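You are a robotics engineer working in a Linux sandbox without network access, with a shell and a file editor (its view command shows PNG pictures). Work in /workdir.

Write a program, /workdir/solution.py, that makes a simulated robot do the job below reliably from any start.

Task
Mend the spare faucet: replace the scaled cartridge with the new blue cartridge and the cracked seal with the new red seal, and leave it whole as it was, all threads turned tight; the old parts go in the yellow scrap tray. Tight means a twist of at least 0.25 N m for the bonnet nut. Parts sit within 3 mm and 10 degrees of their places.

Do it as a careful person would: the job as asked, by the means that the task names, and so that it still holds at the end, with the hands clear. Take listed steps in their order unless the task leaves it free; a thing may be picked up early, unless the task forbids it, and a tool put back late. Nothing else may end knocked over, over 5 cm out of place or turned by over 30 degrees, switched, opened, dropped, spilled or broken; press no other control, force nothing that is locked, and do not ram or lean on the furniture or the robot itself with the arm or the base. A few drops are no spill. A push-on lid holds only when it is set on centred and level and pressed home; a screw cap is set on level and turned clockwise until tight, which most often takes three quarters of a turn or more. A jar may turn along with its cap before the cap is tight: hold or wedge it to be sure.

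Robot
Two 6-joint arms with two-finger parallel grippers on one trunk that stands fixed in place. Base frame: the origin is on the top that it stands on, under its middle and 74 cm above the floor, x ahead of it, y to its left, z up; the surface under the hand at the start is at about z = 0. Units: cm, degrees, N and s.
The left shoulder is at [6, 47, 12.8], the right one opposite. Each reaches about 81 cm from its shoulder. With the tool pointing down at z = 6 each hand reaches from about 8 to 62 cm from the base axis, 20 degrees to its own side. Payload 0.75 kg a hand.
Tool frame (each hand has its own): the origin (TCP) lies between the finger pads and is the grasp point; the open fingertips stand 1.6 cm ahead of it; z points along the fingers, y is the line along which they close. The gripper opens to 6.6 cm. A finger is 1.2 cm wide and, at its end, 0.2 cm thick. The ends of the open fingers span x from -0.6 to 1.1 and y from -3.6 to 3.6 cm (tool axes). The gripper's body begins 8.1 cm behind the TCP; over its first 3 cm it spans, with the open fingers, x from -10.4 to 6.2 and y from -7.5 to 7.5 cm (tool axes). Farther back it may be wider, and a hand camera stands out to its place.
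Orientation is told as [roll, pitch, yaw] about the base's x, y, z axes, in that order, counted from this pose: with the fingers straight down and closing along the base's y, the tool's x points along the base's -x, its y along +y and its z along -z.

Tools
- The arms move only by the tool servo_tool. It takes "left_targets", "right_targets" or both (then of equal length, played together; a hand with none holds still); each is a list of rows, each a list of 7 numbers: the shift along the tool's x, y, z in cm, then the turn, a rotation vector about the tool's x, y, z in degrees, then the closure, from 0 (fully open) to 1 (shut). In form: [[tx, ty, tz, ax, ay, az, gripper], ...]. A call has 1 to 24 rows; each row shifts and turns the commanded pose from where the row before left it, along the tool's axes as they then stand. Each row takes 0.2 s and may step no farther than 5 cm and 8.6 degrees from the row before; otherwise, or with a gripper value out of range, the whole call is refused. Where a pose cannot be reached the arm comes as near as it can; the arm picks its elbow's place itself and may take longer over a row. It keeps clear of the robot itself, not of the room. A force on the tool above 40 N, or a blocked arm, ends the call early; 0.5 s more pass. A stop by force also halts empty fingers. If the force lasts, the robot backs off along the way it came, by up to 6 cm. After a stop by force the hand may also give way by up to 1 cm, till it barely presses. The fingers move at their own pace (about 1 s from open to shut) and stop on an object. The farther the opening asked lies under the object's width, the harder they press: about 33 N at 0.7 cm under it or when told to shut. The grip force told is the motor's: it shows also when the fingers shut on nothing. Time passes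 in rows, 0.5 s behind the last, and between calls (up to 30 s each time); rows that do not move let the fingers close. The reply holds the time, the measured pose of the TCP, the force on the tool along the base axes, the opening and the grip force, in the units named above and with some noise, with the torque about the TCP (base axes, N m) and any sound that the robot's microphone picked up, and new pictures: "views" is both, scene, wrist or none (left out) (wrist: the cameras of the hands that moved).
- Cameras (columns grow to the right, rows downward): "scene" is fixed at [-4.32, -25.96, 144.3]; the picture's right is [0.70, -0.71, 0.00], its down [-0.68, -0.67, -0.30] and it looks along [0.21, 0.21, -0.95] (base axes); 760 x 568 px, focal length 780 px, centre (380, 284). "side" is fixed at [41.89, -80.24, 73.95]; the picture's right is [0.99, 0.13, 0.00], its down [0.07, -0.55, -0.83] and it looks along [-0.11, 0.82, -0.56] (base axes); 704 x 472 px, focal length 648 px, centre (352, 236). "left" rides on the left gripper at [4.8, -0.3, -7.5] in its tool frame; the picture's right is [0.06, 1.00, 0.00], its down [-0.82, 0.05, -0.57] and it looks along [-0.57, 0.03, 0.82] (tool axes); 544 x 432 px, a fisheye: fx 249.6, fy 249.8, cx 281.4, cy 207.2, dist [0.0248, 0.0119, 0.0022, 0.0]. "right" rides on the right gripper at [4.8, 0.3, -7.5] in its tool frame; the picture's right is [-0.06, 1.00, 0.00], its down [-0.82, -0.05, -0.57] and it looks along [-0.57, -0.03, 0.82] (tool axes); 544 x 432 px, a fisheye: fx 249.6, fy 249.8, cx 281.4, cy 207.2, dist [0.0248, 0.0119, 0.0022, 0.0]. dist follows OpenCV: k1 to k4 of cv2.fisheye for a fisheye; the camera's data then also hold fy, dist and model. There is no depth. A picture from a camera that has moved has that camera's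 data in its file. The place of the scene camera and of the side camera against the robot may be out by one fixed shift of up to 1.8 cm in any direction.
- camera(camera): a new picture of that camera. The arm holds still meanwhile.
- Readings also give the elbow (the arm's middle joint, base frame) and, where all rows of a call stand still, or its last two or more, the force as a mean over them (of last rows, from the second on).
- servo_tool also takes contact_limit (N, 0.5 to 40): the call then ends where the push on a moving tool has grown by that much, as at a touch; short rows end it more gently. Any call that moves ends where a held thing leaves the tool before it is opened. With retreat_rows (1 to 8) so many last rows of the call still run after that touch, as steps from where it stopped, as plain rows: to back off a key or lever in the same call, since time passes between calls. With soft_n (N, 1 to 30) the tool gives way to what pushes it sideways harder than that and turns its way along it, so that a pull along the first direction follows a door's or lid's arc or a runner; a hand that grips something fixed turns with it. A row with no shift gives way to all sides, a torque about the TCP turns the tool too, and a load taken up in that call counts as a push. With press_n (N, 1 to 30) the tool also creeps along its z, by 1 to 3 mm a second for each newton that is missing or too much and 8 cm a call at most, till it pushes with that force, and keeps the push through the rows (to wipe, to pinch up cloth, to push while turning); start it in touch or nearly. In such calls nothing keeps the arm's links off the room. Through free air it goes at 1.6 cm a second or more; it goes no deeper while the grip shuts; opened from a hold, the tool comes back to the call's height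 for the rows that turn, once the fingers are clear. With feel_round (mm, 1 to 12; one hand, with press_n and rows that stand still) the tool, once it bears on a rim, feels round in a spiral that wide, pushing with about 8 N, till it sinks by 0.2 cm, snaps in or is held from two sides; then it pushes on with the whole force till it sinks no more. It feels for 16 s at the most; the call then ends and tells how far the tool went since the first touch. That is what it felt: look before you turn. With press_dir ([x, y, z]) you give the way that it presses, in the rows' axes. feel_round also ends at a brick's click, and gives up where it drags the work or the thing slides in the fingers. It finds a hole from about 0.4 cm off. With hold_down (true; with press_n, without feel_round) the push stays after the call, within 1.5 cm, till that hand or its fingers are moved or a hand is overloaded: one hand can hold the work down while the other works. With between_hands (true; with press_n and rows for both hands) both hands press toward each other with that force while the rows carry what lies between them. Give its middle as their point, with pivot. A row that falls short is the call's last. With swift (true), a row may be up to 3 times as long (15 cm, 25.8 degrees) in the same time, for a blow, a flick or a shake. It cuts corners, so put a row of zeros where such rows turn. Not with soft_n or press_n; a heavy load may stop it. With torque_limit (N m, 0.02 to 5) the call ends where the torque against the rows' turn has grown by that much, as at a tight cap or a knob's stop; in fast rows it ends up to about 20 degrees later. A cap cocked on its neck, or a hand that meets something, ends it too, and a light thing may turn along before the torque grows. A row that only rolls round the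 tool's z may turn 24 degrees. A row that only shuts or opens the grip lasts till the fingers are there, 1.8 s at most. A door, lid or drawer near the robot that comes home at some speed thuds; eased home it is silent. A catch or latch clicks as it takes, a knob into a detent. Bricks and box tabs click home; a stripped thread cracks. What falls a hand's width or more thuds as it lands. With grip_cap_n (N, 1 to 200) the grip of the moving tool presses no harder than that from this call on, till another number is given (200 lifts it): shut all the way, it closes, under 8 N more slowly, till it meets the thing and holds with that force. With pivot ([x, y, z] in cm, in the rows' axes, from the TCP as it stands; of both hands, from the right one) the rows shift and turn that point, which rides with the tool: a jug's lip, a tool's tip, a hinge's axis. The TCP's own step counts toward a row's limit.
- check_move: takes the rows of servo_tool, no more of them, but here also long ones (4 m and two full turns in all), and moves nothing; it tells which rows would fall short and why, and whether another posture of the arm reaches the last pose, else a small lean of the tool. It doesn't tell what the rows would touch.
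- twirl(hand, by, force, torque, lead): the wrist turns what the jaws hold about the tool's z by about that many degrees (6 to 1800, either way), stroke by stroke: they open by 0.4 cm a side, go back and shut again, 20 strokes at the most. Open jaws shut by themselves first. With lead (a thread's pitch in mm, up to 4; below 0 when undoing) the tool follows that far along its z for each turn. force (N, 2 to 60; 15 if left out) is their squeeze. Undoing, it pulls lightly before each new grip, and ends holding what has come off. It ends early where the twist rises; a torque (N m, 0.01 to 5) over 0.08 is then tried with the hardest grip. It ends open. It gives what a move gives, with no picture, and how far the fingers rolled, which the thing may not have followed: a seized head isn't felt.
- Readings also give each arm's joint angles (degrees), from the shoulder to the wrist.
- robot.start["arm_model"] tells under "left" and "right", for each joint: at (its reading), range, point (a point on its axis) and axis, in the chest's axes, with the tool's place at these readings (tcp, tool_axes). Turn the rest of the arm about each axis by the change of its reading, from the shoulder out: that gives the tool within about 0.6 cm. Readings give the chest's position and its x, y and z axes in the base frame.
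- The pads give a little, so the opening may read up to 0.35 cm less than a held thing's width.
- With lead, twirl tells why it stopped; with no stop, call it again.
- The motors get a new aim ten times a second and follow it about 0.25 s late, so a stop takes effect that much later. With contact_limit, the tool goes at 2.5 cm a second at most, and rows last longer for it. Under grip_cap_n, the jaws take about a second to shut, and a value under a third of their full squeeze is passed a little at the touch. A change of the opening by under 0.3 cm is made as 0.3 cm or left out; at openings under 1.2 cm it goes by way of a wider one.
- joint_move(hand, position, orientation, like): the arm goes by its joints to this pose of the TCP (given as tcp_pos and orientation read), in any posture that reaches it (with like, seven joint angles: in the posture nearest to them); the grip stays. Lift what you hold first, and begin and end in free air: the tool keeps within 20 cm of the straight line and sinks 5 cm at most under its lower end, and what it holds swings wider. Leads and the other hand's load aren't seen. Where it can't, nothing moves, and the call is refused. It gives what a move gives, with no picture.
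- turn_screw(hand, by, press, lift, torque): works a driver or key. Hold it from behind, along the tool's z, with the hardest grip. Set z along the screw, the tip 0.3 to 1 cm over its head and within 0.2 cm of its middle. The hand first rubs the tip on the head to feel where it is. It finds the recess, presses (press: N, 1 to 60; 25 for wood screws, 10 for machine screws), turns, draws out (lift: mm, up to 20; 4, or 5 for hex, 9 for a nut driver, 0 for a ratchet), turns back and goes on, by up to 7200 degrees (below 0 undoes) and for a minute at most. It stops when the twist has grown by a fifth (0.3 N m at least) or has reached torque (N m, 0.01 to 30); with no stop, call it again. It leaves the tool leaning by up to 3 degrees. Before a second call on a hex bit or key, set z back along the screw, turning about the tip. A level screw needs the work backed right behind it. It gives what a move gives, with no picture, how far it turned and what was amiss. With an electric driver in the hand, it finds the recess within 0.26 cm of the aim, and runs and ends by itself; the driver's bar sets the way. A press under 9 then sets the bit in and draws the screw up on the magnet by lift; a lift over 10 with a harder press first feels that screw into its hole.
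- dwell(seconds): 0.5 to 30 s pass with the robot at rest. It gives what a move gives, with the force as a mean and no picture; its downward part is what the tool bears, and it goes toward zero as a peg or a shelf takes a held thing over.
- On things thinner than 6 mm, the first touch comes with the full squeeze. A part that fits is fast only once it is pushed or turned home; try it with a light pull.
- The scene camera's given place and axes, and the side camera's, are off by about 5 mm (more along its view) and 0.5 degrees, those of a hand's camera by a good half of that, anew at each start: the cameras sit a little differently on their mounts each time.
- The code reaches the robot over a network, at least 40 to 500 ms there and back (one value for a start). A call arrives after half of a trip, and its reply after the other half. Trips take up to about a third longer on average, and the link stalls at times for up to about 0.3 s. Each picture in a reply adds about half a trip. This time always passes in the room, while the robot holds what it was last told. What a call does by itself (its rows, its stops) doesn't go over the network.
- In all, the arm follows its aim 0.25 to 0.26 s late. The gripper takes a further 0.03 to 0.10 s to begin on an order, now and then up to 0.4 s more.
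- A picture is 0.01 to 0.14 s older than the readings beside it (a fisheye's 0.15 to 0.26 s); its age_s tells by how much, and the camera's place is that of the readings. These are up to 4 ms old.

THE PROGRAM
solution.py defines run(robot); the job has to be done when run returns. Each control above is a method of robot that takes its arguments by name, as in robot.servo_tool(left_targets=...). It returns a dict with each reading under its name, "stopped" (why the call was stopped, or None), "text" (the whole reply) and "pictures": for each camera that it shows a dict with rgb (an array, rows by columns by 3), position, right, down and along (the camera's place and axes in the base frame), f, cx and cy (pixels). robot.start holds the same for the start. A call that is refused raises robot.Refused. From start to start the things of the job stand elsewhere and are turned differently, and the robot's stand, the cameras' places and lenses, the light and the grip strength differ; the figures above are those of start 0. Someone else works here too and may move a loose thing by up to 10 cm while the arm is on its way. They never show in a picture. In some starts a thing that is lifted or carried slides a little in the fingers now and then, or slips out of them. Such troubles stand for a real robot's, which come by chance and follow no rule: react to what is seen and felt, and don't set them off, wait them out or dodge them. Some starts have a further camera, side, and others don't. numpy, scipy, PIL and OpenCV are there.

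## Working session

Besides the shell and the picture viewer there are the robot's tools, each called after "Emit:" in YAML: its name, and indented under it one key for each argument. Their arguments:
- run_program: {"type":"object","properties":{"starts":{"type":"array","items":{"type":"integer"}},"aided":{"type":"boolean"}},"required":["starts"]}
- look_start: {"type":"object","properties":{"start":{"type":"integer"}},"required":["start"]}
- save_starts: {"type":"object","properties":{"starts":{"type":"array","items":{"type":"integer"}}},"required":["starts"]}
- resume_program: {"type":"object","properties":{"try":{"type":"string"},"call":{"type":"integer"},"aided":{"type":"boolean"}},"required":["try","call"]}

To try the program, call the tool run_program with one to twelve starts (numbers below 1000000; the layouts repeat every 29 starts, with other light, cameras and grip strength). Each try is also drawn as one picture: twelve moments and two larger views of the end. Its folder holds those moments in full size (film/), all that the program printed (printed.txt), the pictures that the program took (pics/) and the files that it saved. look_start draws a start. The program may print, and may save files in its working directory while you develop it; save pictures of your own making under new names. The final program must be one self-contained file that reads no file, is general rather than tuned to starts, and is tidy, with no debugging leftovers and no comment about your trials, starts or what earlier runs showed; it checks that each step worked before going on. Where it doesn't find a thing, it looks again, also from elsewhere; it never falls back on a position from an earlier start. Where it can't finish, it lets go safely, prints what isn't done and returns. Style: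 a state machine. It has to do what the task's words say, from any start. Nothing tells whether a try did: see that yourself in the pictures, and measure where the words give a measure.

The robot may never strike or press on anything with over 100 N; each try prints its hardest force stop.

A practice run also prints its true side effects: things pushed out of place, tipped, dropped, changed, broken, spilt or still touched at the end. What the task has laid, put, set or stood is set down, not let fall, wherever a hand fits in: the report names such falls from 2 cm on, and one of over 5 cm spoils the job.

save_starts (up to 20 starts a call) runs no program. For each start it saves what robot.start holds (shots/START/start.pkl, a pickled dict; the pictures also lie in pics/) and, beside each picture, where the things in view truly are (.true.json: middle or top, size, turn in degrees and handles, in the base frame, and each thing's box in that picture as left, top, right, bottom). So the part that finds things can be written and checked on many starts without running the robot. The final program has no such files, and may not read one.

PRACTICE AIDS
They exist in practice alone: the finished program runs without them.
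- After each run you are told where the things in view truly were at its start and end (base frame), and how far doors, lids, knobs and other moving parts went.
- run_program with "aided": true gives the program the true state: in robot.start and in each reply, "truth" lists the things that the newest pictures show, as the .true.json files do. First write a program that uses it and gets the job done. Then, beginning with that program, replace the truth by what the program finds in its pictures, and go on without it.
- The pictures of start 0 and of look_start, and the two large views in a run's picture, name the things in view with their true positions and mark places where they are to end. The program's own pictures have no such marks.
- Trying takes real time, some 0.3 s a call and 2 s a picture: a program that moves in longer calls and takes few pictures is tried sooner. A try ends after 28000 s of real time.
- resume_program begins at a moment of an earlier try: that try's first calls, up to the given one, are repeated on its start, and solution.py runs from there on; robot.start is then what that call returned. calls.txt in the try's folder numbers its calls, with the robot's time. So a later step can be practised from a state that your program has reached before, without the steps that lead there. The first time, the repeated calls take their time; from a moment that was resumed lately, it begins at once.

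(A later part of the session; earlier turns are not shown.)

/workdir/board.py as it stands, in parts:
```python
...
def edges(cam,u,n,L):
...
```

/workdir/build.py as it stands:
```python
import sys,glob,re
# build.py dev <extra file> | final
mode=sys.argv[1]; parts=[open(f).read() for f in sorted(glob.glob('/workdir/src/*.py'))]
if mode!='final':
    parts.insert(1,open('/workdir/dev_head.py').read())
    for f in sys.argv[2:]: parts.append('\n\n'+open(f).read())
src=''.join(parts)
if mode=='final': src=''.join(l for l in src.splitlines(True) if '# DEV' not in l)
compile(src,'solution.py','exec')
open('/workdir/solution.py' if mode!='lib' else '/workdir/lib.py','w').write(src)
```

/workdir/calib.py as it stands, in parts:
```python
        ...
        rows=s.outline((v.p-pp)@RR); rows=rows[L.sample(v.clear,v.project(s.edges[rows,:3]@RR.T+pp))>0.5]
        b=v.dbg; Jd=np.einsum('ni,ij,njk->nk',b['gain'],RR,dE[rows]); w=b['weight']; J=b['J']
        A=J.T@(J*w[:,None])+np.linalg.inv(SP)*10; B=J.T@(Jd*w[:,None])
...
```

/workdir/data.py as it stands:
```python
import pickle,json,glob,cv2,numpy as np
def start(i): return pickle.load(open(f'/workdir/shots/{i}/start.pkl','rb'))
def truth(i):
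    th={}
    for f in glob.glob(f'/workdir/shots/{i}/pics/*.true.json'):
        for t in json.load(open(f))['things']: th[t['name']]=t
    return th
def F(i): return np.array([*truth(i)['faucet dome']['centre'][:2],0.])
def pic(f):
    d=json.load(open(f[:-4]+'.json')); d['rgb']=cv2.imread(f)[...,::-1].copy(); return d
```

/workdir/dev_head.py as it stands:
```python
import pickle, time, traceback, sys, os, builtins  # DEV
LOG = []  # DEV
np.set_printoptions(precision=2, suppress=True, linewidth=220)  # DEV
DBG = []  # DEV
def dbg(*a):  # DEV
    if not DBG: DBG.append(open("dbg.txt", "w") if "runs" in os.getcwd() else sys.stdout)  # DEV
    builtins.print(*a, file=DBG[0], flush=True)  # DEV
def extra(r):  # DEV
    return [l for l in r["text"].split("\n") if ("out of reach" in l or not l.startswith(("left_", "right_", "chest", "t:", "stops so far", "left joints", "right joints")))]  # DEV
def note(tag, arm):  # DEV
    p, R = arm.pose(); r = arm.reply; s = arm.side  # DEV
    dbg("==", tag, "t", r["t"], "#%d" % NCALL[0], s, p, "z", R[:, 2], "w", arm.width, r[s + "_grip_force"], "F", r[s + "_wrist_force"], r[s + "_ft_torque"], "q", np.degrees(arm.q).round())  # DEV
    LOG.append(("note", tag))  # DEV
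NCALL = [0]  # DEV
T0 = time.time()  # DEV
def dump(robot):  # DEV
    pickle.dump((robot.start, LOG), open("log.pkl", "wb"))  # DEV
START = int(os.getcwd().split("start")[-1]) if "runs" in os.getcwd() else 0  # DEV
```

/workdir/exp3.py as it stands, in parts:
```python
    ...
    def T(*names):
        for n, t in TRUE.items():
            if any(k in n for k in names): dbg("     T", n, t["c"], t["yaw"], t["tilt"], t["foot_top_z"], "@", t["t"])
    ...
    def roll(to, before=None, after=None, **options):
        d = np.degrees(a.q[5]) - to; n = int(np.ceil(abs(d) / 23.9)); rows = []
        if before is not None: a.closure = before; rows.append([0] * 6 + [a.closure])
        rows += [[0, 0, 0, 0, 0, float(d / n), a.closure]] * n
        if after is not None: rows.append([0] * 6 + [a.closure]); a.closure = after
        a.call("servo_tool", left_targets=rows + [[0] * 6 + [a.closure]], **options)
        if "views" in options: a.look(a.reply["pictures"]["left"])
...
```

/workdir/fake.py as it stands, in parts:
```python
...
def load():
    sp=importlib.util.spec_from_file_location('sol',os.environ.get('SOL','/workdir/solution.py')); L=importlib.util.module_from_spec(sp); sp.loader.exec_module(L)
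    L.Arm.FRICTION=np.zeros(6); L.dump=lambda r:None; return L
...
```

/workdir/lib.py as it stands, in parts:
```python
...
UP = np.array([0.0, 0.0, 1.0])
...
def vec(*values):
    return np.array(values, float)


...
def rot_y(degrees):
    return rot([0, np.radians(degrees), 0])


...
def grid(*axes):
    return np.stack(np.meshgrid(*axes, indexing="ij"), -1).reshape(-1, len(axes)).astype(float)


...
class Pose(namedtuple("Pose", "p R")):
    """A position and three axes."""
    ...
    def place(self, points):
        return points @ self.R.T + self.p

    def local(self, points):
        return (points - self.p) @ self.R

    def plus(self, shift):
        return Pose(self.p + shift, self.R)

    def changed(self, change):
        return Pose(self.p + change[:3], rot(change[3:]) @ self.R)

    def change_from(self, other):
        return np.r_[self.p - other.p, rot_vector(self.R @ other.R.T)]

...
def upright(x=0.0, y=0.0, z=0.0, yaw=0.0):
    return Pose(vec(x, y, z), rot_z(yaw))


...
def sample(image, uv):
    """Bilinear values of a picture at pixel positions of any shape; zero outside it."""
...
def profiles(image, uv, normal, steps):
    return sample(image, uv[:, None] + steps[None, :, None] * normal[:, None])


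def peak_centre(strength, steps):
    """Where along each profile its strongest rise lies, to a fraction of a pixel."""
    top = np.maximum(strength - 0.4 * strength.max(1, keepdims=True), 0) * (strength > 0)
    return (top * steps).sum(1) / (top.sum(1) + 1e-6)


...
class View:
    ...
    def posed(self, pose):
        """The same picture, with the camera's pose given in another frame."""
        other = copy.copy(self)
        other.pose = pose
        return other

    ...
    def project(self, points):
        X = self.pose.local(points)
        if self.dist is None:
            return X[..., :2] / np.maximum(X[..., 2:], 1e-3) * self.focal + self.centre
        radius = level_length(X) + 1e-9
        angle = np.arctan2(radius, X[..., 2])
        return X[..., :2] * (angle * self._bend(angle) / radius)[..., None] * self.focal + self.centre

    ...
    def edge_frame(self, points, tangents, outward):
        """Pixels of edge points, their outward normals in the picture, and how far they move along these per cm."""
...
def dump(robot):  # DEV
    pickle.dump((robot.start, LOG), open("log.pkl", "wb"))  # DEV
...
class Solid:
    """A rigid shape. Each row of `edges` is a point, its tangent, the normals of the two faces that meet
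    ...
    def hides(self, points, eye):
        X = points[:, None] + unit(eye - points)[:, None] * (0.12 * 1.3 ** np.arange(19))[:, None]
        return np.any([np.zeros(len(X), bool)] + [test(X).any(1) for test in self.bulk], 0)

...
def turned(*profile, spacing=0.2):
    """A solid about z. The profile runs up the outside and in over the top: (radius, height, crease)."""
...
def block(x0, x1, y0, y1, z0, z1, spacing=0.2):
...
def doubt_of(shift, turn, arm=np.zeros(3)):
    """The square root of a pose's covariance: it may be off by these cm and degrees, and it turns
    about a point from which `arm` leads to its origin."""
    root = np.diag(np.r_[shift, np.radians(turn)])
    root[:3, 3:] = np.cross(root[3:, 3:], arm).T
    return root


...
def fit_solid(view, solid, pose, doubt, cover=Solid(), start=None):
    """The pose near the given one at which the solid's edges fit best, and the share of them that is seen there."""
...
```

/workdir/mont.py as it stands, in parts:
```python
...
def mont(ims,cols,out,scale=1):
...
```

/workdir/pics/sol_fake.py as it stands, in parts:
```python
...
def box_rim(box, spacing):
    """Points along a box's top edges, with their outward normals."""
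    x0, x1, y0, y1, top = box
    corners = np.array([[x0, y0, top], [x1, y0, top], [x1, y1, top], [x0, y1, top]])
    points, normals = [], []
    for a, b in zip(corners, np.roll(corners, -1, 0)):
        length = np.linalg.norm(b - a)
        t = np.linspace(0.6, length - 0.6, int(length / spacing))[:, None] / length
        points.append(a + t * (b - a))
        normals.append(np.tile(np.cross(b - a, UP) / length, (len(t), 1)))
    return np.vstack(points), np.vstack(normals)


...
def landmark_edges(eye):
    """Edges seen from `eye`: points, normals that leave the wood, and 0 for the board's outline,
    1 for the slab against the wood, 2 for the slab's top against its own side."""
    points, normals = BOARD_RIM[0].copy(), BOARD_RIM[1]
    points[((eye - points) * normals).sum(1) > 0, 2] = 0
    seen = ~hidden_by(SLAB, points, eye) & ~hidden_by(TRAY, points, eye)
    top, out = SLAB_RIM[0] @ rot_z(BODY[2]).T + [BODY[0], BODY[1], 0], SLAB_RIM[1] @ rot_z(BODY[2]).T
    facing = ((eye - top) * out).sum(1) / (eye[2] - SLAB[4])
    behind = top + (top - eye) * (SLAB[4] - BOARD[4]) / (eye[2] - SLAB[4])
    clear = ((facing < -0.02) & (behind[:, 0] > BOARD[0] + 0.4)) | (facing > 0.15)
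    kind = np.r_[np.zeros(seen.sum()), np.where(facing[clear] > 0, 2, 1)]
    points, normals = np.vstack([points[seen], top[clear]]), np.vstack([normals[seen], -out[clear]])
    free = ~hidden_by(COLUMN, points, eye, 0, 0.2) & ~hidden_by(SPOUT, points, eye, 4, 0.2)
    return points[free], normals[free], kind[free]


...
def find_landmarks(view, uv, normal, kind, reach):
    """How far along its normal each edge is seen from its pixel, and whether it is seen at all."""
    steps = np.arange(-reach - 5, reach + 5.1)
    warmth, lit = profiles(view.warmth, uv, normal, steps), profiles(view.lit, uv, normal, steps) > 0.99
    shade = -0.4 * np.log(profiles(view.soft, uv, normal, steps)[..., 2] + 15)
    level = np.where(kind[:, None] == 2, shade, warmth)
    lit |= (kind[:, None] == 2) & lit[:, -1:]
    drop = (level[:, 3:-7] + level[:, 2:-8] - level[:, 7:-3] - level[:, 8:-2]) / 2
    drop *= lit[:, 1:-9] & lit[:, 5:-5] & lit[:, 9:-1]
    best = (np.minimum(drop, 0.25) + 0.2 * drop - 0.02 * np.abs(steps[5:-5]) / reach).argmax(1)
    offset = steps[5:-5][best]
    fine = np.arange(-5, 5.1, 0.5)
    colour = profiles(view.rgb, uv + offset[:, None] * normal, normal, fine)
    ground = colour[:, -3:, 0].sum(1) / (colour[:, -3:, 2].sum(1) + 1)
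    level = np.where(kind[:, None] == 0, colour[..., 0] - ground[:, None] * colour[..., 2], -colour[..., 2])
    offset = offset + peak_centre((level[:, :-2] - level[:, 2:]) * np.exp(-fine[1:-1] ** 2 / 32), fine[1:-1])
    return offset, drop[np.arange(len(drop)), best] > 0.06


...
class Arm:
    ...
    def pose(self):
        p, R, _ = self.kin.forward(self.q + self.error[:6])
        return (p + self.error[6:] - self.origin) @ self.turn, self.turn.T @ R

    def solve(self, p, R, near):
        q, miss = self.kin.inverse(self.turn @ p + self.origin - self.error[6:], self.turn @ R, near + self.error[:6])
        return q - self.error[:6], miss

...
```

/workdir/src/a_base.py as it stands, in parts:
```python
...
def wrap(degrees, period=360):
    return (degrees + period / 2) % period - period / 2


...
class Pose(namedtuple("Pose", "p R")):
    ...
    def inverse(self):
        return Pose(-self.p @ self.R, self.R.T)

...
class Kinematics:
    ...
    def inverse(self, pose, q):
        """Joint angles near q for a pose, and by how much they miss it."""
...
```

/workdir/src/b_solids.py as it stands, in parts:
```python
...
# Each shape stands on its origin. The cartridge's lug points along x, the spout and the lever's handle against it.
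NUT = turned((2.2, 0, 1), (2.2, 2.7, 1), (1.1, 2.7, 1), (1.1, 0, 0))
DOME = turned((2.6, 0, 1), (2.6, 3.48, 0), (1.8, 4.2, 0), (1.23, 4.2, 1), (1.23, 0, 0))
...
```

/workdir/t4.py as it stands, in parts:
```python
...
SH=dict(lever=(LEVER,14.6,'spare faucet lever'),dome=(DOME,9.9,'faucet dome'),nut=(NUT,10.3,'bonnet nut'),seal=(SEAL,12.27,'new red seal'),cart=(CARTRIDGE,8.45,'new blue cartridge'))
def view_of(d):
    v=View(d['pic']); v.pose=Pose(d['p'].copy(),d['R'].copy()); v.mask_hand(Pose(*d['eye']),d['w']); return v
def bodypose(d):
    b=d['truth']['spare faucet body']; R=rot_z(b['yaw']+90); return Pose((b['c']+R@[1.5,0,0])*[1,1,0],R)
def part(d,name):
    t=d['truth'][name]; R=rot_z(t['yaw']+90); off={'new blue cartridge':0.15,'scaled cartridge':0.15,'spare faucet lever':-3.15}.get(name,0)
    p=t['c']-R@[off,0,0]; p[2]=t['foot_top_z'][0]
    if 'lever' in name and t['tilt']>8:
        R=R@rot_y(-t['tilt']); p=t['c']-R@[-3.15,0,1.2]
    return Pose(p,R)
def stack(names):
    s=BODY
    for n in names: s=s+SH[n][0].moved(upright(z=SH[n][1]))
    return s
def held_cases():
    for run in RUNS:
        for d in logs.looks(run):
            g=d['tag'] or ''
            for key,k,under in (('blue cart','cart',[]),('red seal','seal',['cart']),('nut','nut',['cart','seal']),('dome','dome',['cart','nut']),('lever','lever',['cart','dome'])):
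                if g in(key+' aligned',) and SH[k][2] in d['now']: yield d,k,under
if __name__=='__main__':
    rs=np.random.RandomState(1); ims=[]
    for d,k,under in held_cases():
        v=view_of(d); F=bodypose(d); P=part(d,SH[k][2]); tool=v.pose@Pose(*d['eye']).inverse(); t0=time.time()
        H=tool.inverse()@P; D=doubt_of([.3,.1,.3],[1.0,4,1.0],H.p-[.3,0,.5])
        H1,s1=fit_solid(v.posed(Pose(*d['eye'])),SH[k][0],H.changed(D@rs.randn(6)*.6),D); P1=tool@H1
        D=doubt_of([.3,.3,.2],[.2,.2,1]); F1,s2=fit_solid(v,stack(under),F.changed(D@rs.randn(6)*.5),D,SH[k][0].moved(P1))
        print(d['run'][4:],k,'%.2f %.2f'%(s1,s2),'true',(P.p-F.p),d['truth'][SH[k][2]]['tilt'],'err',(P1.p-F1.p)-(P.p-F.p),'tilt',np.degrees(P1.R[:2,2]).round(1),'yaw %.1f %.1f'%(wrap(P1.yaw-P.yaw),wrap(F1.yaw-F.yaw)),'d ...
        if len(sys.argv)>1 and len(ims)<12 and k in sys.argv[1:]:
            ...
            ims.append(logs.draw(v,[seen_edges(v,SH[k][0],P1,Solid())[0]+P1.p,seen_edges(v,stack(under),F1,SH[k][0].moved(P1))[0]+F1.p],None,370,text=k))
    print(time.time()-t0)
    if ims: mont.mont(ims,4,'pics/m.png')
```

```bash
cd /workdir; cat > src/c_board.py <<'E'


# ---------------------------------------------------------------- the board and the faucet's slab as landmarks
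# The work frame is the board's, with its origin on the table under the faucet's place.
# Boxes are (x from, x to, y from, y to, top).

BOARD = (-11.5, 15.5, -29.0, 29.0, 0.9)
SLAB = (-9.93, 6.93, -7.43, 7.43, 3.65)
COLUMN = (-2.8, 2.8, -2.8, 2.8, 14.0)
SPOUT = (-9.0, 0.0, -1.3, 1.3, 9.0)


def box_rim(box, spacing):
    """Points along a box's top edges, with their outward normals."""
    x0, x1, y0, y1, top = box
    corners = np.array([[x0, y0, top], [x1, y0, top], [x1, y1, top], [x0, y1, top]])
    points, normals = [], []
    for a, b in zip(corners, np.roll(corners, -1, 0)):
        length = np.linalg.norm(b - a)
        t = np.linspace(0.6, length - 0.6, int(length / spacing))[:, None] / length
        points.append(a + t * (b - a))
        normals.append(np.tile(np.cross(b - a, UP) / length, (len(t), 1)))
    return np.vstack(points), np.vstack(normals)


BOARD_RIM, SLAB_RIM = box_rim(BOARD, 0.6), box_rim(SLAB, 0.35)


def behind_box(box, points, eye, foot=0.0, margin=0.4):
    ray = eye - points
    ray = np.where(np.abs(ray) < 1e-6, 1e-6, ray)
    a = (vec(box[0] - margin, box[2] - margin, foot) - points) / ray
    b = (vec(box[1] + margin, box[3] + margin, box[4] + margin / 2) - points) / ray
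    enter, leave = np.minimum(a, b).max(-1), np.maximum(a, b).min(-1)
    return (enter < leave) & (leave > 0)


def landmark_edges(eye, faucet, cover=Solid()):
    """Edges seen from `eye`: points, normals that leave the wood, and 0 for the board's outline,
    1 for the slab against the wood, 2 for the slab's top against its own side."""
    points, normals = BOARD_RIM[0].copy(), BOARD_RIM[1]
    points[((eye - points) * normals).sum(1) > 0, 2] = 0
    seen = ~behind_box(SLAB, faucet.local(points), faucet.local(eye))
    top, out = faucet.place(SLAB_RIM[0]), SLAB_RIM[1] @ faucet.R.T
    facing = ((eye - top) * out).sum(1) / (eye[2] - SLAB[4])
    ground = top + (top - eye) * (SLAB[4] - BOARD[4]) / (eye[2] - SLAB[4])
    clear = ((facing < -0.02) & (ground[:, 0] > BOARD[0] + 0.4) & (ground[:, 0] < BOARD[1] - 0.4)) | (facing > 0.15)
    kind = np.r_[np.zeros(seen.sum()), np.where(facing[clear] > 0, 2, 1)]
    points, normals = np.vstack([points[seen], top[clear]]), np.vstack([normals[seen], -out[clear]])
    sight = faucet.local(points), faucet.local(eye)
    free = ~behind_box(COLUMN, *sight, 0, 0.2) & ~behind_box(SPOUT, *sight, 6, 0.2) & ~cover.hides(points, eye)
    return points[free], normals[free], kind[free]


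def wood_contrast(view, inner, outer):
    """How much warmer the picture is at the inner pixels than at the outer ones, summed along the last axis."""
    maps = np.dstack([view.warmth, view.lit])
    inner, outer = sample(maps, inner), sample(maps, outer)
    return (np.clip(inner[..., 0] - outer[..., 0], -0.15, 0.15) * inner[..., 1] * outer[..., 1]).sum(-1)


def best_placing(view, points, normals, margin, placings):
    """Of the placings (x, y, yaw), the one at which this outline best parts wood from the rest."""
    turn = np.exp(1j * np.radians(placings[:, 2:]))

    def pixels(X):
        flat = (X[:, 0] + 1j * X[:, 1]) * turn + placings[:, :1] + 1j * placings[:, 1:2]
        return view.project(np.dstack([flat.real, flat.imag, np.broadcast_to(X[:, 2], flat.shape)]))

    score = wood_contrast(view, pixels(points - margin * normals), pixels(points + margin * normals))
    return placings[score.argmax()], score.max() / (0.15 * len(points))


def find_board(view):
    """The work frame as a fixed camera sees it, and how clearly."""
    points, normals = np.vstack([BOARD_RIM[0], SLAB_RIM[0]])[::6], np.vstack([BOARD_RIM[1], -SLAB_RIM[1]])[::6]
    placings = grid(np.arange(15, 55, 1.5), np.arange(-30, 30, 1.5), np.arange(-20, 21, 5))
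    for margin in (1.5, 0.8, 0.4):
        best, quality = best_placing(view, points, normals, margin, placings)
        placings = best + margin * grid(*[np.linspace(-1.5, 1.5, 11)] * 3) * [1, 1, 2]
    return upright(best[0], best[1], 0, best[2]), quality


def find_slab(view, faucet):
    """The faucet's pose, looked for widely about the given one."""
    near = vec(*faucet.p[:2], faucet.yaw)
    placings = near + grid(np.arange(-12, 12.1, 0.8), np.arange(-12, 12.1, 0.8), np.arange(-30, 31, 6))
    for margin in (0.9, 0.45):
        best, quality = best_placing(view, SLAB_RIM[0][::4], -SLAB_RIM[1][::4], margin, placings)
        placings = best + margin * grid(*[np.linspace(-1.5, 1.5, 11)] * 3) * [1, 1, 5]
    return upright(best[0], best[1], 0, best[2]), quality


def turned_to_landmarks(view, faucet):
    """The view's pose, turned by up to ten degrees about each axis so that the wood's outline fits."""
    points, normals, kind = landmark_edges(view.pose.p, faucet)
    points, normals = points[kind < 2][::3], normals[kind < 2][::3]
    normal, (uv, slope) = view.edge_frame(points, np.cross(normals, UP), normals)[1], view.slope(points)
    slope = np.cross(slope, (points - view.pose.p)[:, None])
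    turns = np.radians(grid(*[np.arange(-10.5, 10.6, 1.5)] * 3))
    moved = uv + (turns @ slope.reshape(-1, 3).T).reshape(len(turns), -1, 2)
    return view.pose.changed(np.r_[0, 0, 0, turns[wood_contrast(view, moved - 6 * normal, moved + 6 * normal).argmax()]])


def trace_landmarks(view, uv, normal, kind, reach):
    """How far along its normal each edge is seen from its pixel, and whether it is seen at all."""
    steps = np.arange(-reach - 5, reach + 5.1)
    warmth, lit = profiles(view.warmth, uv, normal, steps), profiles(view.lit, uv, normal, steps) > 0.99
    shade = -0.4 * np.log(profiles(view.soft, uv, normal, steps)[..., 2] + 15)
    level = np.where(kind[:, None] == 2, shade, warmth)
    lit |= (kind[:, None] == 2) & lit[:, -1:]
    drop = (level[:, 3:-7] + level[:, 2:-8] - level[:, 7:-3] - level[:, 8:-2]) / 2
    drop *= lit[:, 1:-9] & lit[:, 5:-5] & lit[:, 9:-1]
    best = (np.minimum(drop, 0.25) + 0.2 * drop - 0.02 * np.abs(steps[5:-5]) / reach).argmax(1)
    offset = steps[5:-5][best]
    fine = np.arange(-5, 5.1, 0.5)
    colour = profiles(view.rgb, uv + offset[:, None] * normal, normal, fine)
    ground = colour[:, -3:, 0].sum(1) / (colour[:, -3:, 2].sum(1) + 1)
    level = np.where(kind[:, None] == 0, colour[..., 0] - ground[:, None] * colour[..., 2], -colour[..., 2])
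    offset = offset + peak_centre((level[:, :-2] - level[:, 2:]) * np.exp(-fine[1:-1] ** 2 / 32), fine[1:-1])
    return offset, (drop[np.arange(len(drop)), best] > 0.06) & (sample(view.clear, uv) > 0.5)


def fit_landmarks(view, spread, faucet, cover=Solid()):
    """Fits the camera's pose, whose covariance is `spread`, and the faucet's to the landmarks. Returns both poses,
    what the picture tells about the first (inverse covariance) and how many points of each kind fit."""
    given, stood = view.pose, faucet
    prior = np.diag(np.r_[np.zeros(6), 1 / vec(0.2, 0.2, np.radians(1.0)) ** 2])
    own = np.zeros((9, 9))
    own[:6, :6] = np.linalg.inv(spread)
    view = view.posed(turned_to_landmarks(view, faucet) if np.diag(spread)[3:].max() > np.radians(2.2) ** 2 else given)
    for reach in (12, 6, 3):
        points, normals, kind = landmark_edges(view.pose.p, faucet, cover)
        uv, normal, gain = view.edge_frame(points, np.cross(normals, UP), normals)
        offset, seen = trace_landmarks(view, uv, normal, kind, reach)
        points, normal, gain, kind = points[seen], normal[seen], gain[seen], kind[seen]
        found, on_slab, loose = uv[seen] + offset[seen, None] * normal, kind[:, None] > 0, faucet.local(points)
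        J = np.c_[-gain, np.cross(gain, points - view.pose.p), on_slab * np.c_[gain[:, :2], np.cross(points - faucet.p, gain)[:, 2]]]
        for scale in reach / vec(2, 3, 4):
            miss = ((found - view.project(np.where(on_slab, faucet.place(loose), points))) * normal).sum(1)
            weight = np.where(kind == 0, 0.3, 0.15) / (1 + (miss / max(scale, 1.0)) ** 2) ** 2
            told, moved = J.T @ (J * weight[:, None]) + prior, faucet.change_from(stood)[[0, 1, 5]]
            step = np.linalg.solve(told + own, J.T @ (weight * miss) - (prior + own) @ np.r_[view.pose.change_from(given), moved])
            view.pose, faucet = view.pose.changed(step[:6]), faucet.changed(vec(*step[6:8], 0, 0, 0, step[8]))
    told = told[:6, :6] - told[:6, 6:] @ np.linalg.solve(told[6:, 6:], told[6:, :6])
    return view.pose, faucet, told, np.bincount(kind[np.abs(miss) < 1.2].astype(int), minlength=3)
E
python3 build.py lib
cat > bundle.py <<'E'
import lib as L,logs,numpy as np,pickle,sys,collections,dims,t4
from lib import *
D=dict(dims.D,b_x0=-11.5,b_x1=15.5,b_y=29,b_z=0.9,b_near=0,l_x0=-9.93,l_x1=6.93,l_y=7.43,l_z=3.65,l_out=0,l_z2=0,sp_tilt=0,z_cart=8.45,z_dome=9.9,z_lever=14.6,z_nut=10.3,z_seal=12.27,col_r2=0.85,col_h1=4.9,c_top=7.5,s_h=0.4,body_r2=2.5,body_z1=9.85)
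D.update(c_h=3.84,lug_w=0.33,lug_x=1.78)
try: D.update(pickle.load(open('dims2.pkl','rb')))
except Exception: pass
def make(D):
    globals().update(D); S={}
    S['nut']=turned((nut_r,0,1),(nut_r,nut_h,1),(nut_hole,nut_h,1),(nut_hole,0,0))
    S['dome']=turned((dome_r,0,1),(dome_r,dome_z2,0),(dome_r3,dome_h,0),(dome_hole,dome_h,1),(dome_hole,0,0))
    S['cart']=turned((c_r,0,1),(c_r,c_h,1),(0,c_h,0))+turned((col_r,c_h,1),(col_r,col_h,1),(0,col_h,0))+block(-stem,stem,-stem,stem,col_h,c_top)+block(1.4,lug_x,-lug_w,lug_w,lug0,lug1)
    S['seal']=turned((s_r,0,1),(s_r,s_h,1),(s_in,s_h,1),(s_in,0,0))
    S['body']=turned((fl_r,3.7,1),(fl_r,fl_z,1),(0,fl_z,0))+turned((body_r,fl_z,1),(body_r,body_z,1),(0,body_z,0))+turned((neck_r,body_z,1),(neck_r,neck_z,1),(neck_in,neck_z,1),(neck_in,0,0))+turned((sp_r,2,0),(sp_r,-sp_x,1),(0,-sp_x,0)).moved(Pose(vec(0,0,sp_z),rot_y(-90+10*sp_tilt)))
    S['lever']=turned((hub_r,0,1),(hub_r,hub_z,0),(hub_t,2.4,1),(0,2.4,0))+block(h_x,-0.9,-h_w,h_w,h_z0,h_z1)
    return S
def solid(S,k):
    if isinstance(k,str): return S[k]
    s=S['body']
    for n in k:
        if n!='body': s=s+S[n].moved(upright(z=globals()['z_'+n]))
    return s
def cases():
    V={}
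    for d,k,(p,R) in dims.cases():
        if isinstance(k,str) and np.linalg.norm(d['p']-p)>22: continue
        V.setdefault((d['run'],d['t'],d['side']),[d,[]])[1].append((k,Pose(p,R),0))
    for d,k,under in t4.held_cases():
        t=d['truth'][t4.SH[k][2]]; P=t4.part(d,t4.SH[k][2])
        if t['tilt']>2 or P.p[2]<5: continue
        V[d['run'],d['t'],d['side']]=[d,[(k,P,t['tilt']+.4)]+([(under,t4.bodypose(d),0)] if k!='lever' or P.p[1]>3 else [])]
    return [x for x in V.values() if x[0]['p'][2]>7]
def trace(v,pts,tan,reach):
    uv,normal,gain=v.edge_frame(pts,tan,np.cross(tan,v.pose.p-pts))
    steps=np.arange(-reach-1.5,reach+1.6,0.5); colour=profiles(v.crisp,uv,normal,steps); rise=np.linalg.norm(colour[:,2:]-colour[:,:-2],axis=-1)
    left,here,right=rise[:,:-2],rise[:,1:-1],rise[:,2:]; peaks=(here>=left)*(here>right)*here/(here+3*v.noise)
    best=np.arange(len(uv)),(peaks*np.exp(-0.5*(steps[2:-2]/reach)**2)).argmax(1)
    found=steps[2:-2][best[1]]+0.25*np.clip((right-left)[best]/((2*here-left-right)[best]+1e-6),-1,1)
    return found,gain,np.clip(2.5*peaks[best]-0.6,0,1)/(1+(found/(0.6*reach))**2)**2*0.3
LM='b_x0 b_x1 b_y b_z b_near l_x0 l_x1 l_y l_z l_out l_z2'.split()
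def lm_points(P,N,kind,F,D):
    X=P.copy(); b=kind==0; n=N[b]; x=X[b]; near=x[:,2]<0.1
    x[n[:,0]<-.5,0]=D['b_x0']; x[n[:,0]>.5,0]=D['b_x1']; m=abs(n[:,1])>.5; x[m,1]=np.sign(n[m,1])*D['b_y']; x[~near,2]=D['b_z']; x[near]+=n[near]*D['b_near']; X[b]=x
    x=F.local(X[~b]); n=-N[~b]@F.R; near=kind[~b]==2
    x[n[:,0]<-.5,0]=D['l_x0']; x[n[:,0]>.5,0]=D['l_x1']; m=abs(n[:,1])>.5; x[m,1]=np.sign(n[m,1])*D['l_y']; x[:,2]=D['l_z']; x[near]+=n[near]*D['l_out']+UP*D['l_z2']; X[~b]=F.place(x)
    return X
if __name__=='__main__':
    C=cases(); print(len(C)); V=[t4.view_of(c[0]) for c in C]
    for v in V: v.value=None
    FIX='nut_ch dome_z1 dome_r2 col_r2 col_h1 body_r2 body_z1'.split()+sys.argv[2:]
    SOFT=dict(nut_r=2.2,nut_h=2.7,dome_r=2.6,dome_h=4.2,c_r=1.5,s_r=1.45,neck_z=11.3,c_top=7.5,s_h=.4,z_cart=8.45,z_dome=9.9,z_lever=14.6,z_nut=10.3,z_seal=12.27,b_z=.9,b_y=29)
    keys=[k for k in D if k not in FIX]; K=len(keys); poses={}
    for it in range(int(sys.argv[1])):
        allk={str(k):k for c in C for k,_,_ in c[1]}
        def build(D):
            S=make(D); return {n:solid(S,k) for n,k in allk.items()}
        Sp=[build(dict(D,**{k:D[k]+1e-4})) if k not in LM else None for k in keys]; S0=build(D)
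        dE={n:np.stack([(x[n].edges[:,:3]-s.edges[:,:3])*1e4 if x and x[n].edges.shape==s.edges.shape else 0*s.edges[:,:3] for x in Sp],-1).astype(np.float32) for n,s in S0.items()}; del Sp
        H=np.eye(K)*100.; g=np.zeros(K); tot=0; off=[]
        for k,x in SOFT.items():
            if k in keys: i=keys.index(k); H[i,i]+=1/.01**2; g[i]+=(x-D[k])/.01**2
        for i,((d,obs),v) in enumerate(zip(C,V)):
            if it==0:
                poses[i]=[fit_solid(v,S0[str(k)],P,doubt_of([.25,.25,.2],[.1+t,.1+t,.5]))[0] for k,P,t in obs]
            n=6+6*len(obs); A=np.zeros((n+K,n+K)); b=np.zeros(n+K); cover=Solid()
            if it==0: shift=poses[i][-1].p-obs[-1][1].p; poses[i]=[P.plus(-shift) for P in poses[i]]; v.pose=v.pose.plus(-shift)
            for j,((k,P0,t),P) in enumerate(zip(obs,poses[i])):
                s=S0[str(k)]; e=P.local(v.pose.p); ray=e-s.edges[:,:3]; one,oth=(ray*s.edges[:,6:9]).sum(1)>0,(ray*s.edges[:,9:12]).sum(1)>0
                r=np.flatnonzero((one!=oth)|(one&(s.edges[:,12]>0))); r=r[~s.hides(s.edges[r,:3],e)]; X=P.place(s.edges[r,:3])
                ok=(sample(v.clear,v.project(X))>.5)&~cover.hides(X,v.pose.p); r,X=r[ok],X[ok]; cover=cover+s.moved(P) if t else cover
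                sg=np.r_[.04,.04,.04,np.radians([t+.05,t+.05,.4])]; sl=slice(6+6*j,12+6*j); A[sl,sl]+=np.diag(1/sg**2); b[sl]-=P.change_from(P0)/sg**2
                if len(r)<5: continue
                f,gain,w=trace(v,X,s.edges[r,3:6]@P.R.T,2.5); J=np.zeros((len(r),n+K)); J[:,:6]=np.c_[-gain,np.cross(gain,X-v.pose.p)]; J[:,sl]=np.c_[gain,np.cross(X-P.p,gain)]
                J[:,n:]=np.einsum('ni,ij,njk->nk',gain,P.R,dE[str(k)][r]); A+=J.T@(J*w[:,None]); b+=J.T@(w*f); tot+=w.sum()
            if v.pose.p[2]>15:
                js=[j for j,o in enumerate(obs) if not isinstance(o[0],str)]; F=poses[i][js[0]] if js else t4.bodypose(d)
                P_,N,kind=landmark_edges(v.pose.p,F,cover); X=lm_points(P_,N,kind,F,D); uv,normal,gain=v.edge_frame(X,np.cross(N,UP),N); f,seen=trace_landmarks(v,uv,normal,kind,6 if it<3 else 3)
                w=seen*np.where(kind==0,.3,.15)/(1+(f/(3 if it<3 else 1.2))**2)**2; J=np.zeros((len(X),n+K)); J[:,:6]=np.c_[-gain,np.cross(gain,X-v.pose.p)]
                if js: J[:,6+6*js[0]:12+6*js[0]]=(kind>0)[:,None]*np.c_[gain,np.cross(X-F.p,gain)]
                for k in LM:
                    if k in keys: J[:,n+keys.index(k)]=((lm_points(P_,N,kind,F,dict(D,**{k:D[k]+1e-3}))-X)*gain).sum(1)*1e3
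                A+=J.T@(J*w[:,None]); b+=J.T@(w*f); tot+=w.sum()
            A[:6,:6]+=np.diag(1/np.r_[.5,.5,.5,np.radians([1,1,1])]**2)
            Ai=np.linalg.inv(A[:n,:n]); H+=A[n:,n:]-A[n:,:n]@Ai@A[:n,n:]; g+=b[n:]-A[n:,:n]@Ai@b[:n]; off.append((Ai@b[:n],Ai@A[:n,n:]))
        st=np.clip((1.5 if it>1 else .5)*np.linalg.solve(H,g),-.08,.08)
        for k,x in zip(keys,st): D[k]+=x
        for i,(x,M) in enumerate(off):
            x=x-M@st; V[i].pose=V[i].pose.changed(x[:6]); poses[i]=[P.changed(x[6+6*j:12+6*j]) for j,P in enumerate(poses[i])]
        print(round(tot),end=' ',flush=True)
    print({k:round(float(D[k]),2) for k in keys}); pickle.dump(D,open('dims2.pkl','wb'))
E
time python3 bundle.py 25
```

```text
195
14404 15448 15703 15463 15654 15799 15896 16017 16110 15912 15987 16077 16120 16143 16138 16146 16145 16152 16147 16152 16149 16154 16149 16151 16147 {'nut_r': 2.27, 'nut_h': 2.7, 'nut_hole': 1.14, 'dome_r': 2.64, 'dome_h': 4.21, 'dome_hole': 1.24, 'dome_z2': 3.42, 'dome_r3': 1.81, 'c_r': 1.51, 'c_h': 3.79, 'col_r': 0.96, 'col_h': 4.93, 'stem': 0.45, 'lug_x': 1.81, 'lug_w': 0.28, 'lug0': 2.05, 'lug1': 3.04, 's_r': 1.51, 's_in': 1.03, 'neck_r': 1.86, 'neck_in': 1.56, 'neck_z': 11.27, 'body_r': 2.64, 'body_z': 9.89, 'fl_r': 3.39, 'fl_z': 4.0, 'sp_r': 1.15, 'sp_z': 6.56, 'sp_x': -9.02, 'hub_r': 1.48, 'hub_z': 2.1, 'hub_t': 1.21, 'h_w': 0.9, 'h_z0': 1.54, 'h_z1': 2.17, 'h_x': -7.8, 'b_x0': -11.45, 'b_x1': 15.43, 'b_y': 28.98, 'b_z': 0.87, 'b_near': 0.04, 'l_x0': -9.98, 'l_x1': 7.0, 'l_y': 7.48, 'l_z': 3.67, 'l_out': -0.02, 'l_z2': 0.1, 'sp_tilt': 1.08, 'z_cart': 8.46, 'z_dome': 9.89, 'z_lever': 14.62, 'z_nut': 10.3, 'z_seal': 12.27, 'c_top': 7.49, 's_h': 0.4}
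real	1m7.163s
user	1m44.346s
sys	0m3.233s
```

```bash
cd /workdir; python3 - <<'E'
import re
s=open('src/b_solids.py').read()
i=s.index('NUT = turned')
s=s[:i]+'''NUT = turned((2.27, 0, 1), (2.27, 2.7, 1), (1.14, 2.7, 1), (1.14, 0, 0))
DOME = turned((2.64, 0, 1), (2.64, 3.42, 0), (1.81, 4.21, 0), (1.24, 4.21, 1), (1.24, 0, 0))
SEAL = turned((1.51, 0, 1), (1.51, 0.4, 1), (1.03, 0.4, 1), (1.03, 0, 0))
LEVER = turned((1.48, 0, 1), (1.48, 2.1, 0), (1.21, 2.4, 1), (0, 2.4, 0)) + block(-7.8, -0.9, -0.9, 0.9, 1.54, 2.17)
CARTRIDGE = (turned((1.51, 0, 1), (1.51, 3.79, 1), (0, 3.79, 0)) + turned((0.96, 3.79, 1), (0.96, 4.93, 1), (0, 4.93, 0))
             + block(-0.45, 0.45, -0.45, 0.45, 4.93, 7.5) + block(1.4, 1.81, -0.28, 0.28, 2.05, 3.04))
BODY = (turned((3.39, 3.7, 1), (3.39, 4.0, 1), (0, 4.0, 0)) + turned((2.64, 4.0, 1), (2.64, 9.89, 1), (0, 9.89, 0))
        + turned((1.86, 9.89, 1), (1.86, 11.27, 1), (1.56, 11.27, 1), (1.56, 0, 0))
        + turned((1.15, 2.0, 0), (1.15, 9.02, 1), (0, 9.02, 0)).moved(Pose(vec(0, 0, 6.56), rot_y(-79.2))))
'''
open('src/b_solids.py','w').write(s)
s=open('src/c_board.py').read()
s=s.replace('BOARD = (-11.5, 15.5, -29.0, 29.0, 0.9)','BOARD = (-11.45, 15.43, -29.0, 29.0, 0.87)').replace('SLAB = (-9.93, 6.93, -7.43, 7.43, 3.65)','SLAB = (-9.98, 7.0, -7.48, 7.48, 3.67)')
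s=s.replace('> 0, 2] = 0\n','> 0, 2] = -0.04\n').replace("    kind = np.r_[np.zeros(seen.sum())","    top[facing > 0, 2] += 0.11\n    kind = np.r_[np.zeros(seen.sum())").replace('SPOUT = (-9.0, 0.0, -1.3, 1.3, 9.0)','SPOUT = (-9.0, 0.0, -1.3, 1.3, 9.4)')
open('src/c_board.py','w').write(s)
s=open('t4.py').read()
s=s.replace("t0=time.time()\n        H=","t0=time.time()\n        v.pose,Fs,told,cnt=fit_landmarks(v,np.diag(np.r_[.3,.3,.3,np.radians([1,1,1])]**2),F,SH[k][0].moved(P)); tool=v.pose@Pose(*d['eye']).inverse()\n        H=")
s=s.replace("print(d['run'][4:]","if P.p[2]>5 and d['truth'][SH[k][2]]['tilt']<4: ST[k+('' if abs(P.p-F.p)[1]<3 else ' aside')].append(np.r_[(P1.p-F1.p)-(P.p-F.p),(P1.p-Fs.p)-(P.p-F.p),np.degrees(P1.R[:2,2]),wrap(P1.yaw-P.yaw),wrap(F1.yaw-F.yaw),wrap(Fs.yaw-F.yaw),s1,s2,cnt])\n        if 0: print(d['run'][4:]")
s=s.replace("ims=[]\n","ims=[]; ST=collections.defaultdict(list)\n").replace("    print(time.time()-t0)","    print('rel to column | rel to slab | tilt | yaw part,col,slab | shares | counts')\n    for k,x in ST.items(): print(k,len(x),'\\n m',np.mean(x,0),'\\n s',np.std(x,0))")
open('t4.py','w').write(s)
E
python3 build.py lib; python3 t4.py
```

```text
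rel to column | rel to slab | tilt | yaw part,col,slab | shares | counts
cart aside 3 
 m [-0.06  0.06 -0.05  0.03  0.01  0.02 -0.05 -0.54  0.59 -0.12 -0.03  0.74  0.48 69.33 45.67 47.  ] 
 s [0.06 0.11 0.09 0.02 0.03 0.04 0.4  0.82 0.63 0.58 0.06 0.06 0.04 0.94 0.47 1.41]
cart 7 
 m [ 0.05  0.08 -0.03  0.02  0.03 -0.02 -0.14 -0.56 -0.27 -0.49  0.05  0.76  0.66 79.43 33.57  0.  ] 
 s [0.04 0.07 0.11 0.05 0.06 0.1  0.35 0.38 0.51 0.15 0.12 0.04 0.01 5.1  5.47 0.  ]
seal 6 
 m [-0.03 -0.02 -0.02 -0.07  0.05 -0.03 -0.38 -0.14  0.25  0.22 -0.08  0.57  0.55 79.33 41.67  0.  ] 
 s [0.07 0.1  0.06 0.08 0.06 0.05 0.38 0.72 0.55 0.17 0.04 0.02 0.03 2.29 2.05 0.  ]
nut 7 
 m [-0.05 -0.02  0.07 -0.11 -0.06  0.04  0.06  0.1  -0.44  0.   -0.12  0.63  0.51 94.71 65.43  0.  ] 
 s [0.06 0.04 0.05 0.06 0.05 0.04 0.31 0.69 0.61 0.27 0.16 0.06 0.02 2.49 1.84 0.  ]
dome 8 
 m [-0.02  0.1   0.06 -0.06  0.06  0.05 -0.03 -0.45 -0.24 -0.4  -0.18  0.66  0.55 97.12 64.12  0.  ] 
 s [0.05 0.04 0.07 0.04 0.05 0.04 0.53 0.72 0.53 0.35 0.19 0.03 0.05 2.67 4.94 0.  ]
lever aside 2 
 m [ 0.11  0.   -0.09  0.02 -0.01 -0.02 -0.32  0.24 -0.48 -0.42 -0.04  0.51  0.64 79.   23.    0.  ] 
 s [ 0.01  0.08  0.05  0.02  0.07  0.02  0.39  0.38  0.44  0.38  0.03  0.03  0.06  1.   10.    0.  ]
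lever 6 
 m [ 0.09 -0.09 -0.09 -0.   -0.18 -0.1  -0.86 -0.48 -0.07  0.22  0.03  0.47  0.21 74.   51.5   0.  ] 
 s [ 0.24  0.62  0.14  0.1   0.2   0.13  1.66  0.42  0.48  0.43  0.17  0.08  0.05 31.17 16.3   0.  ]
```

```bash
cd /workdir
grep -l check_move runs/*/calls.txt | head -3; grep -h -i -A3 "check" runs/001*/printed.txt | cut -c1-400 | head -12; grep -h "out of reach" runs/00[5-7]*/dbg.txt | cut -c1-330 | sort | uniq | head -4
python3 - <<'E'
import data,numpy as np,collections
np.set_printoptions(precision=1,suppress=True)
O=collections.defaultdict(list)
for i in range(29):
    T=data.truth(i); F=data.F(i); c=T['new blue cartridge']; s=data.start(i)
    print(i,F[:2],'cart rel',np.array(c['centre'][:2])-F[:2],'abs',c['centre'][:2],'lug',(c['yaw']+270)%360-180,'L' if c['tilt']>5 else '', 'R0' if s['right_tcp_pos'][1]>-40 else '',end=' | ' if i%2==0 else '\n')
    for n,t in T.items():
        if 'centre' in t and not any(k in n for k in('faucet','cartridge','seal','nut')): O[n].append(np.r_[np.array(t['centre'][:2])-F[:2],t['foot_top_z'][1],max(t['size'][:2])])
print()
for n,x in O.items(): print(n,len(x),np.min(x,0),np.max(x,0))
E
```

```text
   TEXT ["left hand out of reach, approached as far as the arm can: row 1 (row 1: the arm would meet the robot's body; short by 1.7 cm and 1.0 degrees)", 'stops so far: 2, the hardest at 40 N']
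   TEXT ["left hand out of reach, approached as far as the arm can: row 1 (row 1: the arm would meet the robot's body; short by 3.9 cm and 1.0 degrees)"]
   TEXT ["left hand out of reach, approached as far as the arm can: row 2 (row 2: the arm would meet the robot's body; short by 3.4 cm and 1.0 degrees)"]
   TEXT ["left hand out of reach, approached as far as the arm can: row 6 (row 6: the arm would meet the robot's body; short by 0.4 cm and 0.0 degrees)"]
0 [34.5 10. ] cart rel [ -9.5 -34.6] abs [25.0, -24.6] lug -132.0   | grep: runs/001*/printed.txt: No such file or directory
Traceback (most recent call last):
  File "<stdin>", line 8, in <module>
KeyError: 'foot_top_z'
```

```bash
cd /workdir; python3 - <<'E'
import data,numpy as np,collections
np.set_printoptions(precision=1,suppress=True)
O=collections.defaultdict(list)
for i in range(29):
    T=data.truth(i); F=data.F(i); c=T['new blue cartridge']; s=data.start(i)
    print(i,F[:2],'rel',np.array(c['centre'][:2])-F[:2],'lug %d'%((c['yaw']+270)%360-180),'L' if c['tilt']>5 else '', 'R0' if s['right_tcp_pos'][1]>-40 else '',end=' | ' if i%3<2 else '\n')
    for n,t in T.items():
        if 'centre' in t and 'foot_top_z' in t and not any(k in n for k in('faucet','cartridge','seal','nut')): O[n].append(np.r_[np.array(t['centre'][:2])-F[:2],t['foot_top_z'][1],max(t['size'][:2])])
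print()
for n,x in O.items(): print(n,len(x),np.min(x,0),np.max(x,0))
print(sum('side' in data.start(i)['pictures'] for i in range(29)))
E
python3 - <<'E'
import data,cv2,mont
ims=[]
for i in (4,26,13,9):
    s=data.start(i); ims.append(cv2.resize(s['pictures']['scene']['rgb'][...,::-1],None,fx=.75,fy=.75,interpolation=cv2.INTER_AREA))
mont.mont(ims,2,'pics/m.png')
E
```

```text
0 [34.5 10. ] rel [ -9.5 -34.6] lug -132   | 1 [29.5  0. ] rel [  8.  -10.9] lug 118  R0 | 2 [34.5 -5. ] rel [  2.2 -15.5] lug -19  R0
3 [34.5  5. ] rel [  5.  -12.1] lug -61  R0 | 4 [34.5  5. ] rel [-16.9 -23. ] lug 174 L R0 | 5 [34.5  0. ] rel [  7.2 -16.8] lug 35  R0
6 [29.5 10. ] rel [ -7.7 -14.6] lug 10   | 7 [34.5  5. ] rel [ -5.1 -13.2] lug -54  R0 | 8 [29.5  0. ] rel [-17.8 -18.7] lug 0 L R0
9 [29.5  0. ] rel [ -9.2 -13.7] lug -175  R0 | 10 [29.5  0. ] rel [  0.3 -16.7] lug -171  R0 | 11 [29.5  0. ] rel [  4.6 -15.8] lug 172  R0
12 [29.5 10. ] rel [-10.  -33.6] lug 115   | 13 [34.5 -5. ] rel [-19.8 -18.7] lug -112  R0 | 14 [34.5  5. ] rel [ -9.1 -14.3] lug 61  R0
15 [34.5 10. ] rel [ -3.7 -11.7] lug 156   | 16 [29.5  0. ] rel [-13.6 -17.3] lug 72  R0 | 17 [29.5  0. ] rel [  0.5 -25.1] lug -175  R0
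18 [34.5  0. ] rel [-17.  -23.2] lug -1 L R0 | 19 [29.5  0. ] rel [  5.6 -12.1] lug -147  R0 | 20 [29.5  0. ] rel [ -1.6 -12.2] lug 64  R0
21 [34.5 -5. ] rel [  2.3 -36.1] lug 166  R0 | 22 [29.5  0. ] rel [ -7.1 -11.3] lug -120  R0 | 23 [ 34.5 -10. ] rel [-11.2 -17.9] lug -26  R0
24 [29.5  0. ] rel [  3.3 -17.9] lug -134  R0 | 25 [34.5  5. ] rel [  4.7 -22.6] lug 20  R0 | 26 [29.5  0. ] rel [-21.  -22.9] lug 28  R0
27 [29.5  0. ] rel [  6.6 -13. ] lug -100  R0 | 28 [29.5  0. ] rel [  5.3 -25.5] lug 173  R0 | 
yellow scrap tray 27 [ 8.  20.5  3.4 13. ] [ 8.  20.5  3.4 13. ]
dental floss pack 25 [ 6.  42.   2.4  8.5] [ 6.  42.   2.4  8.5]
29
```

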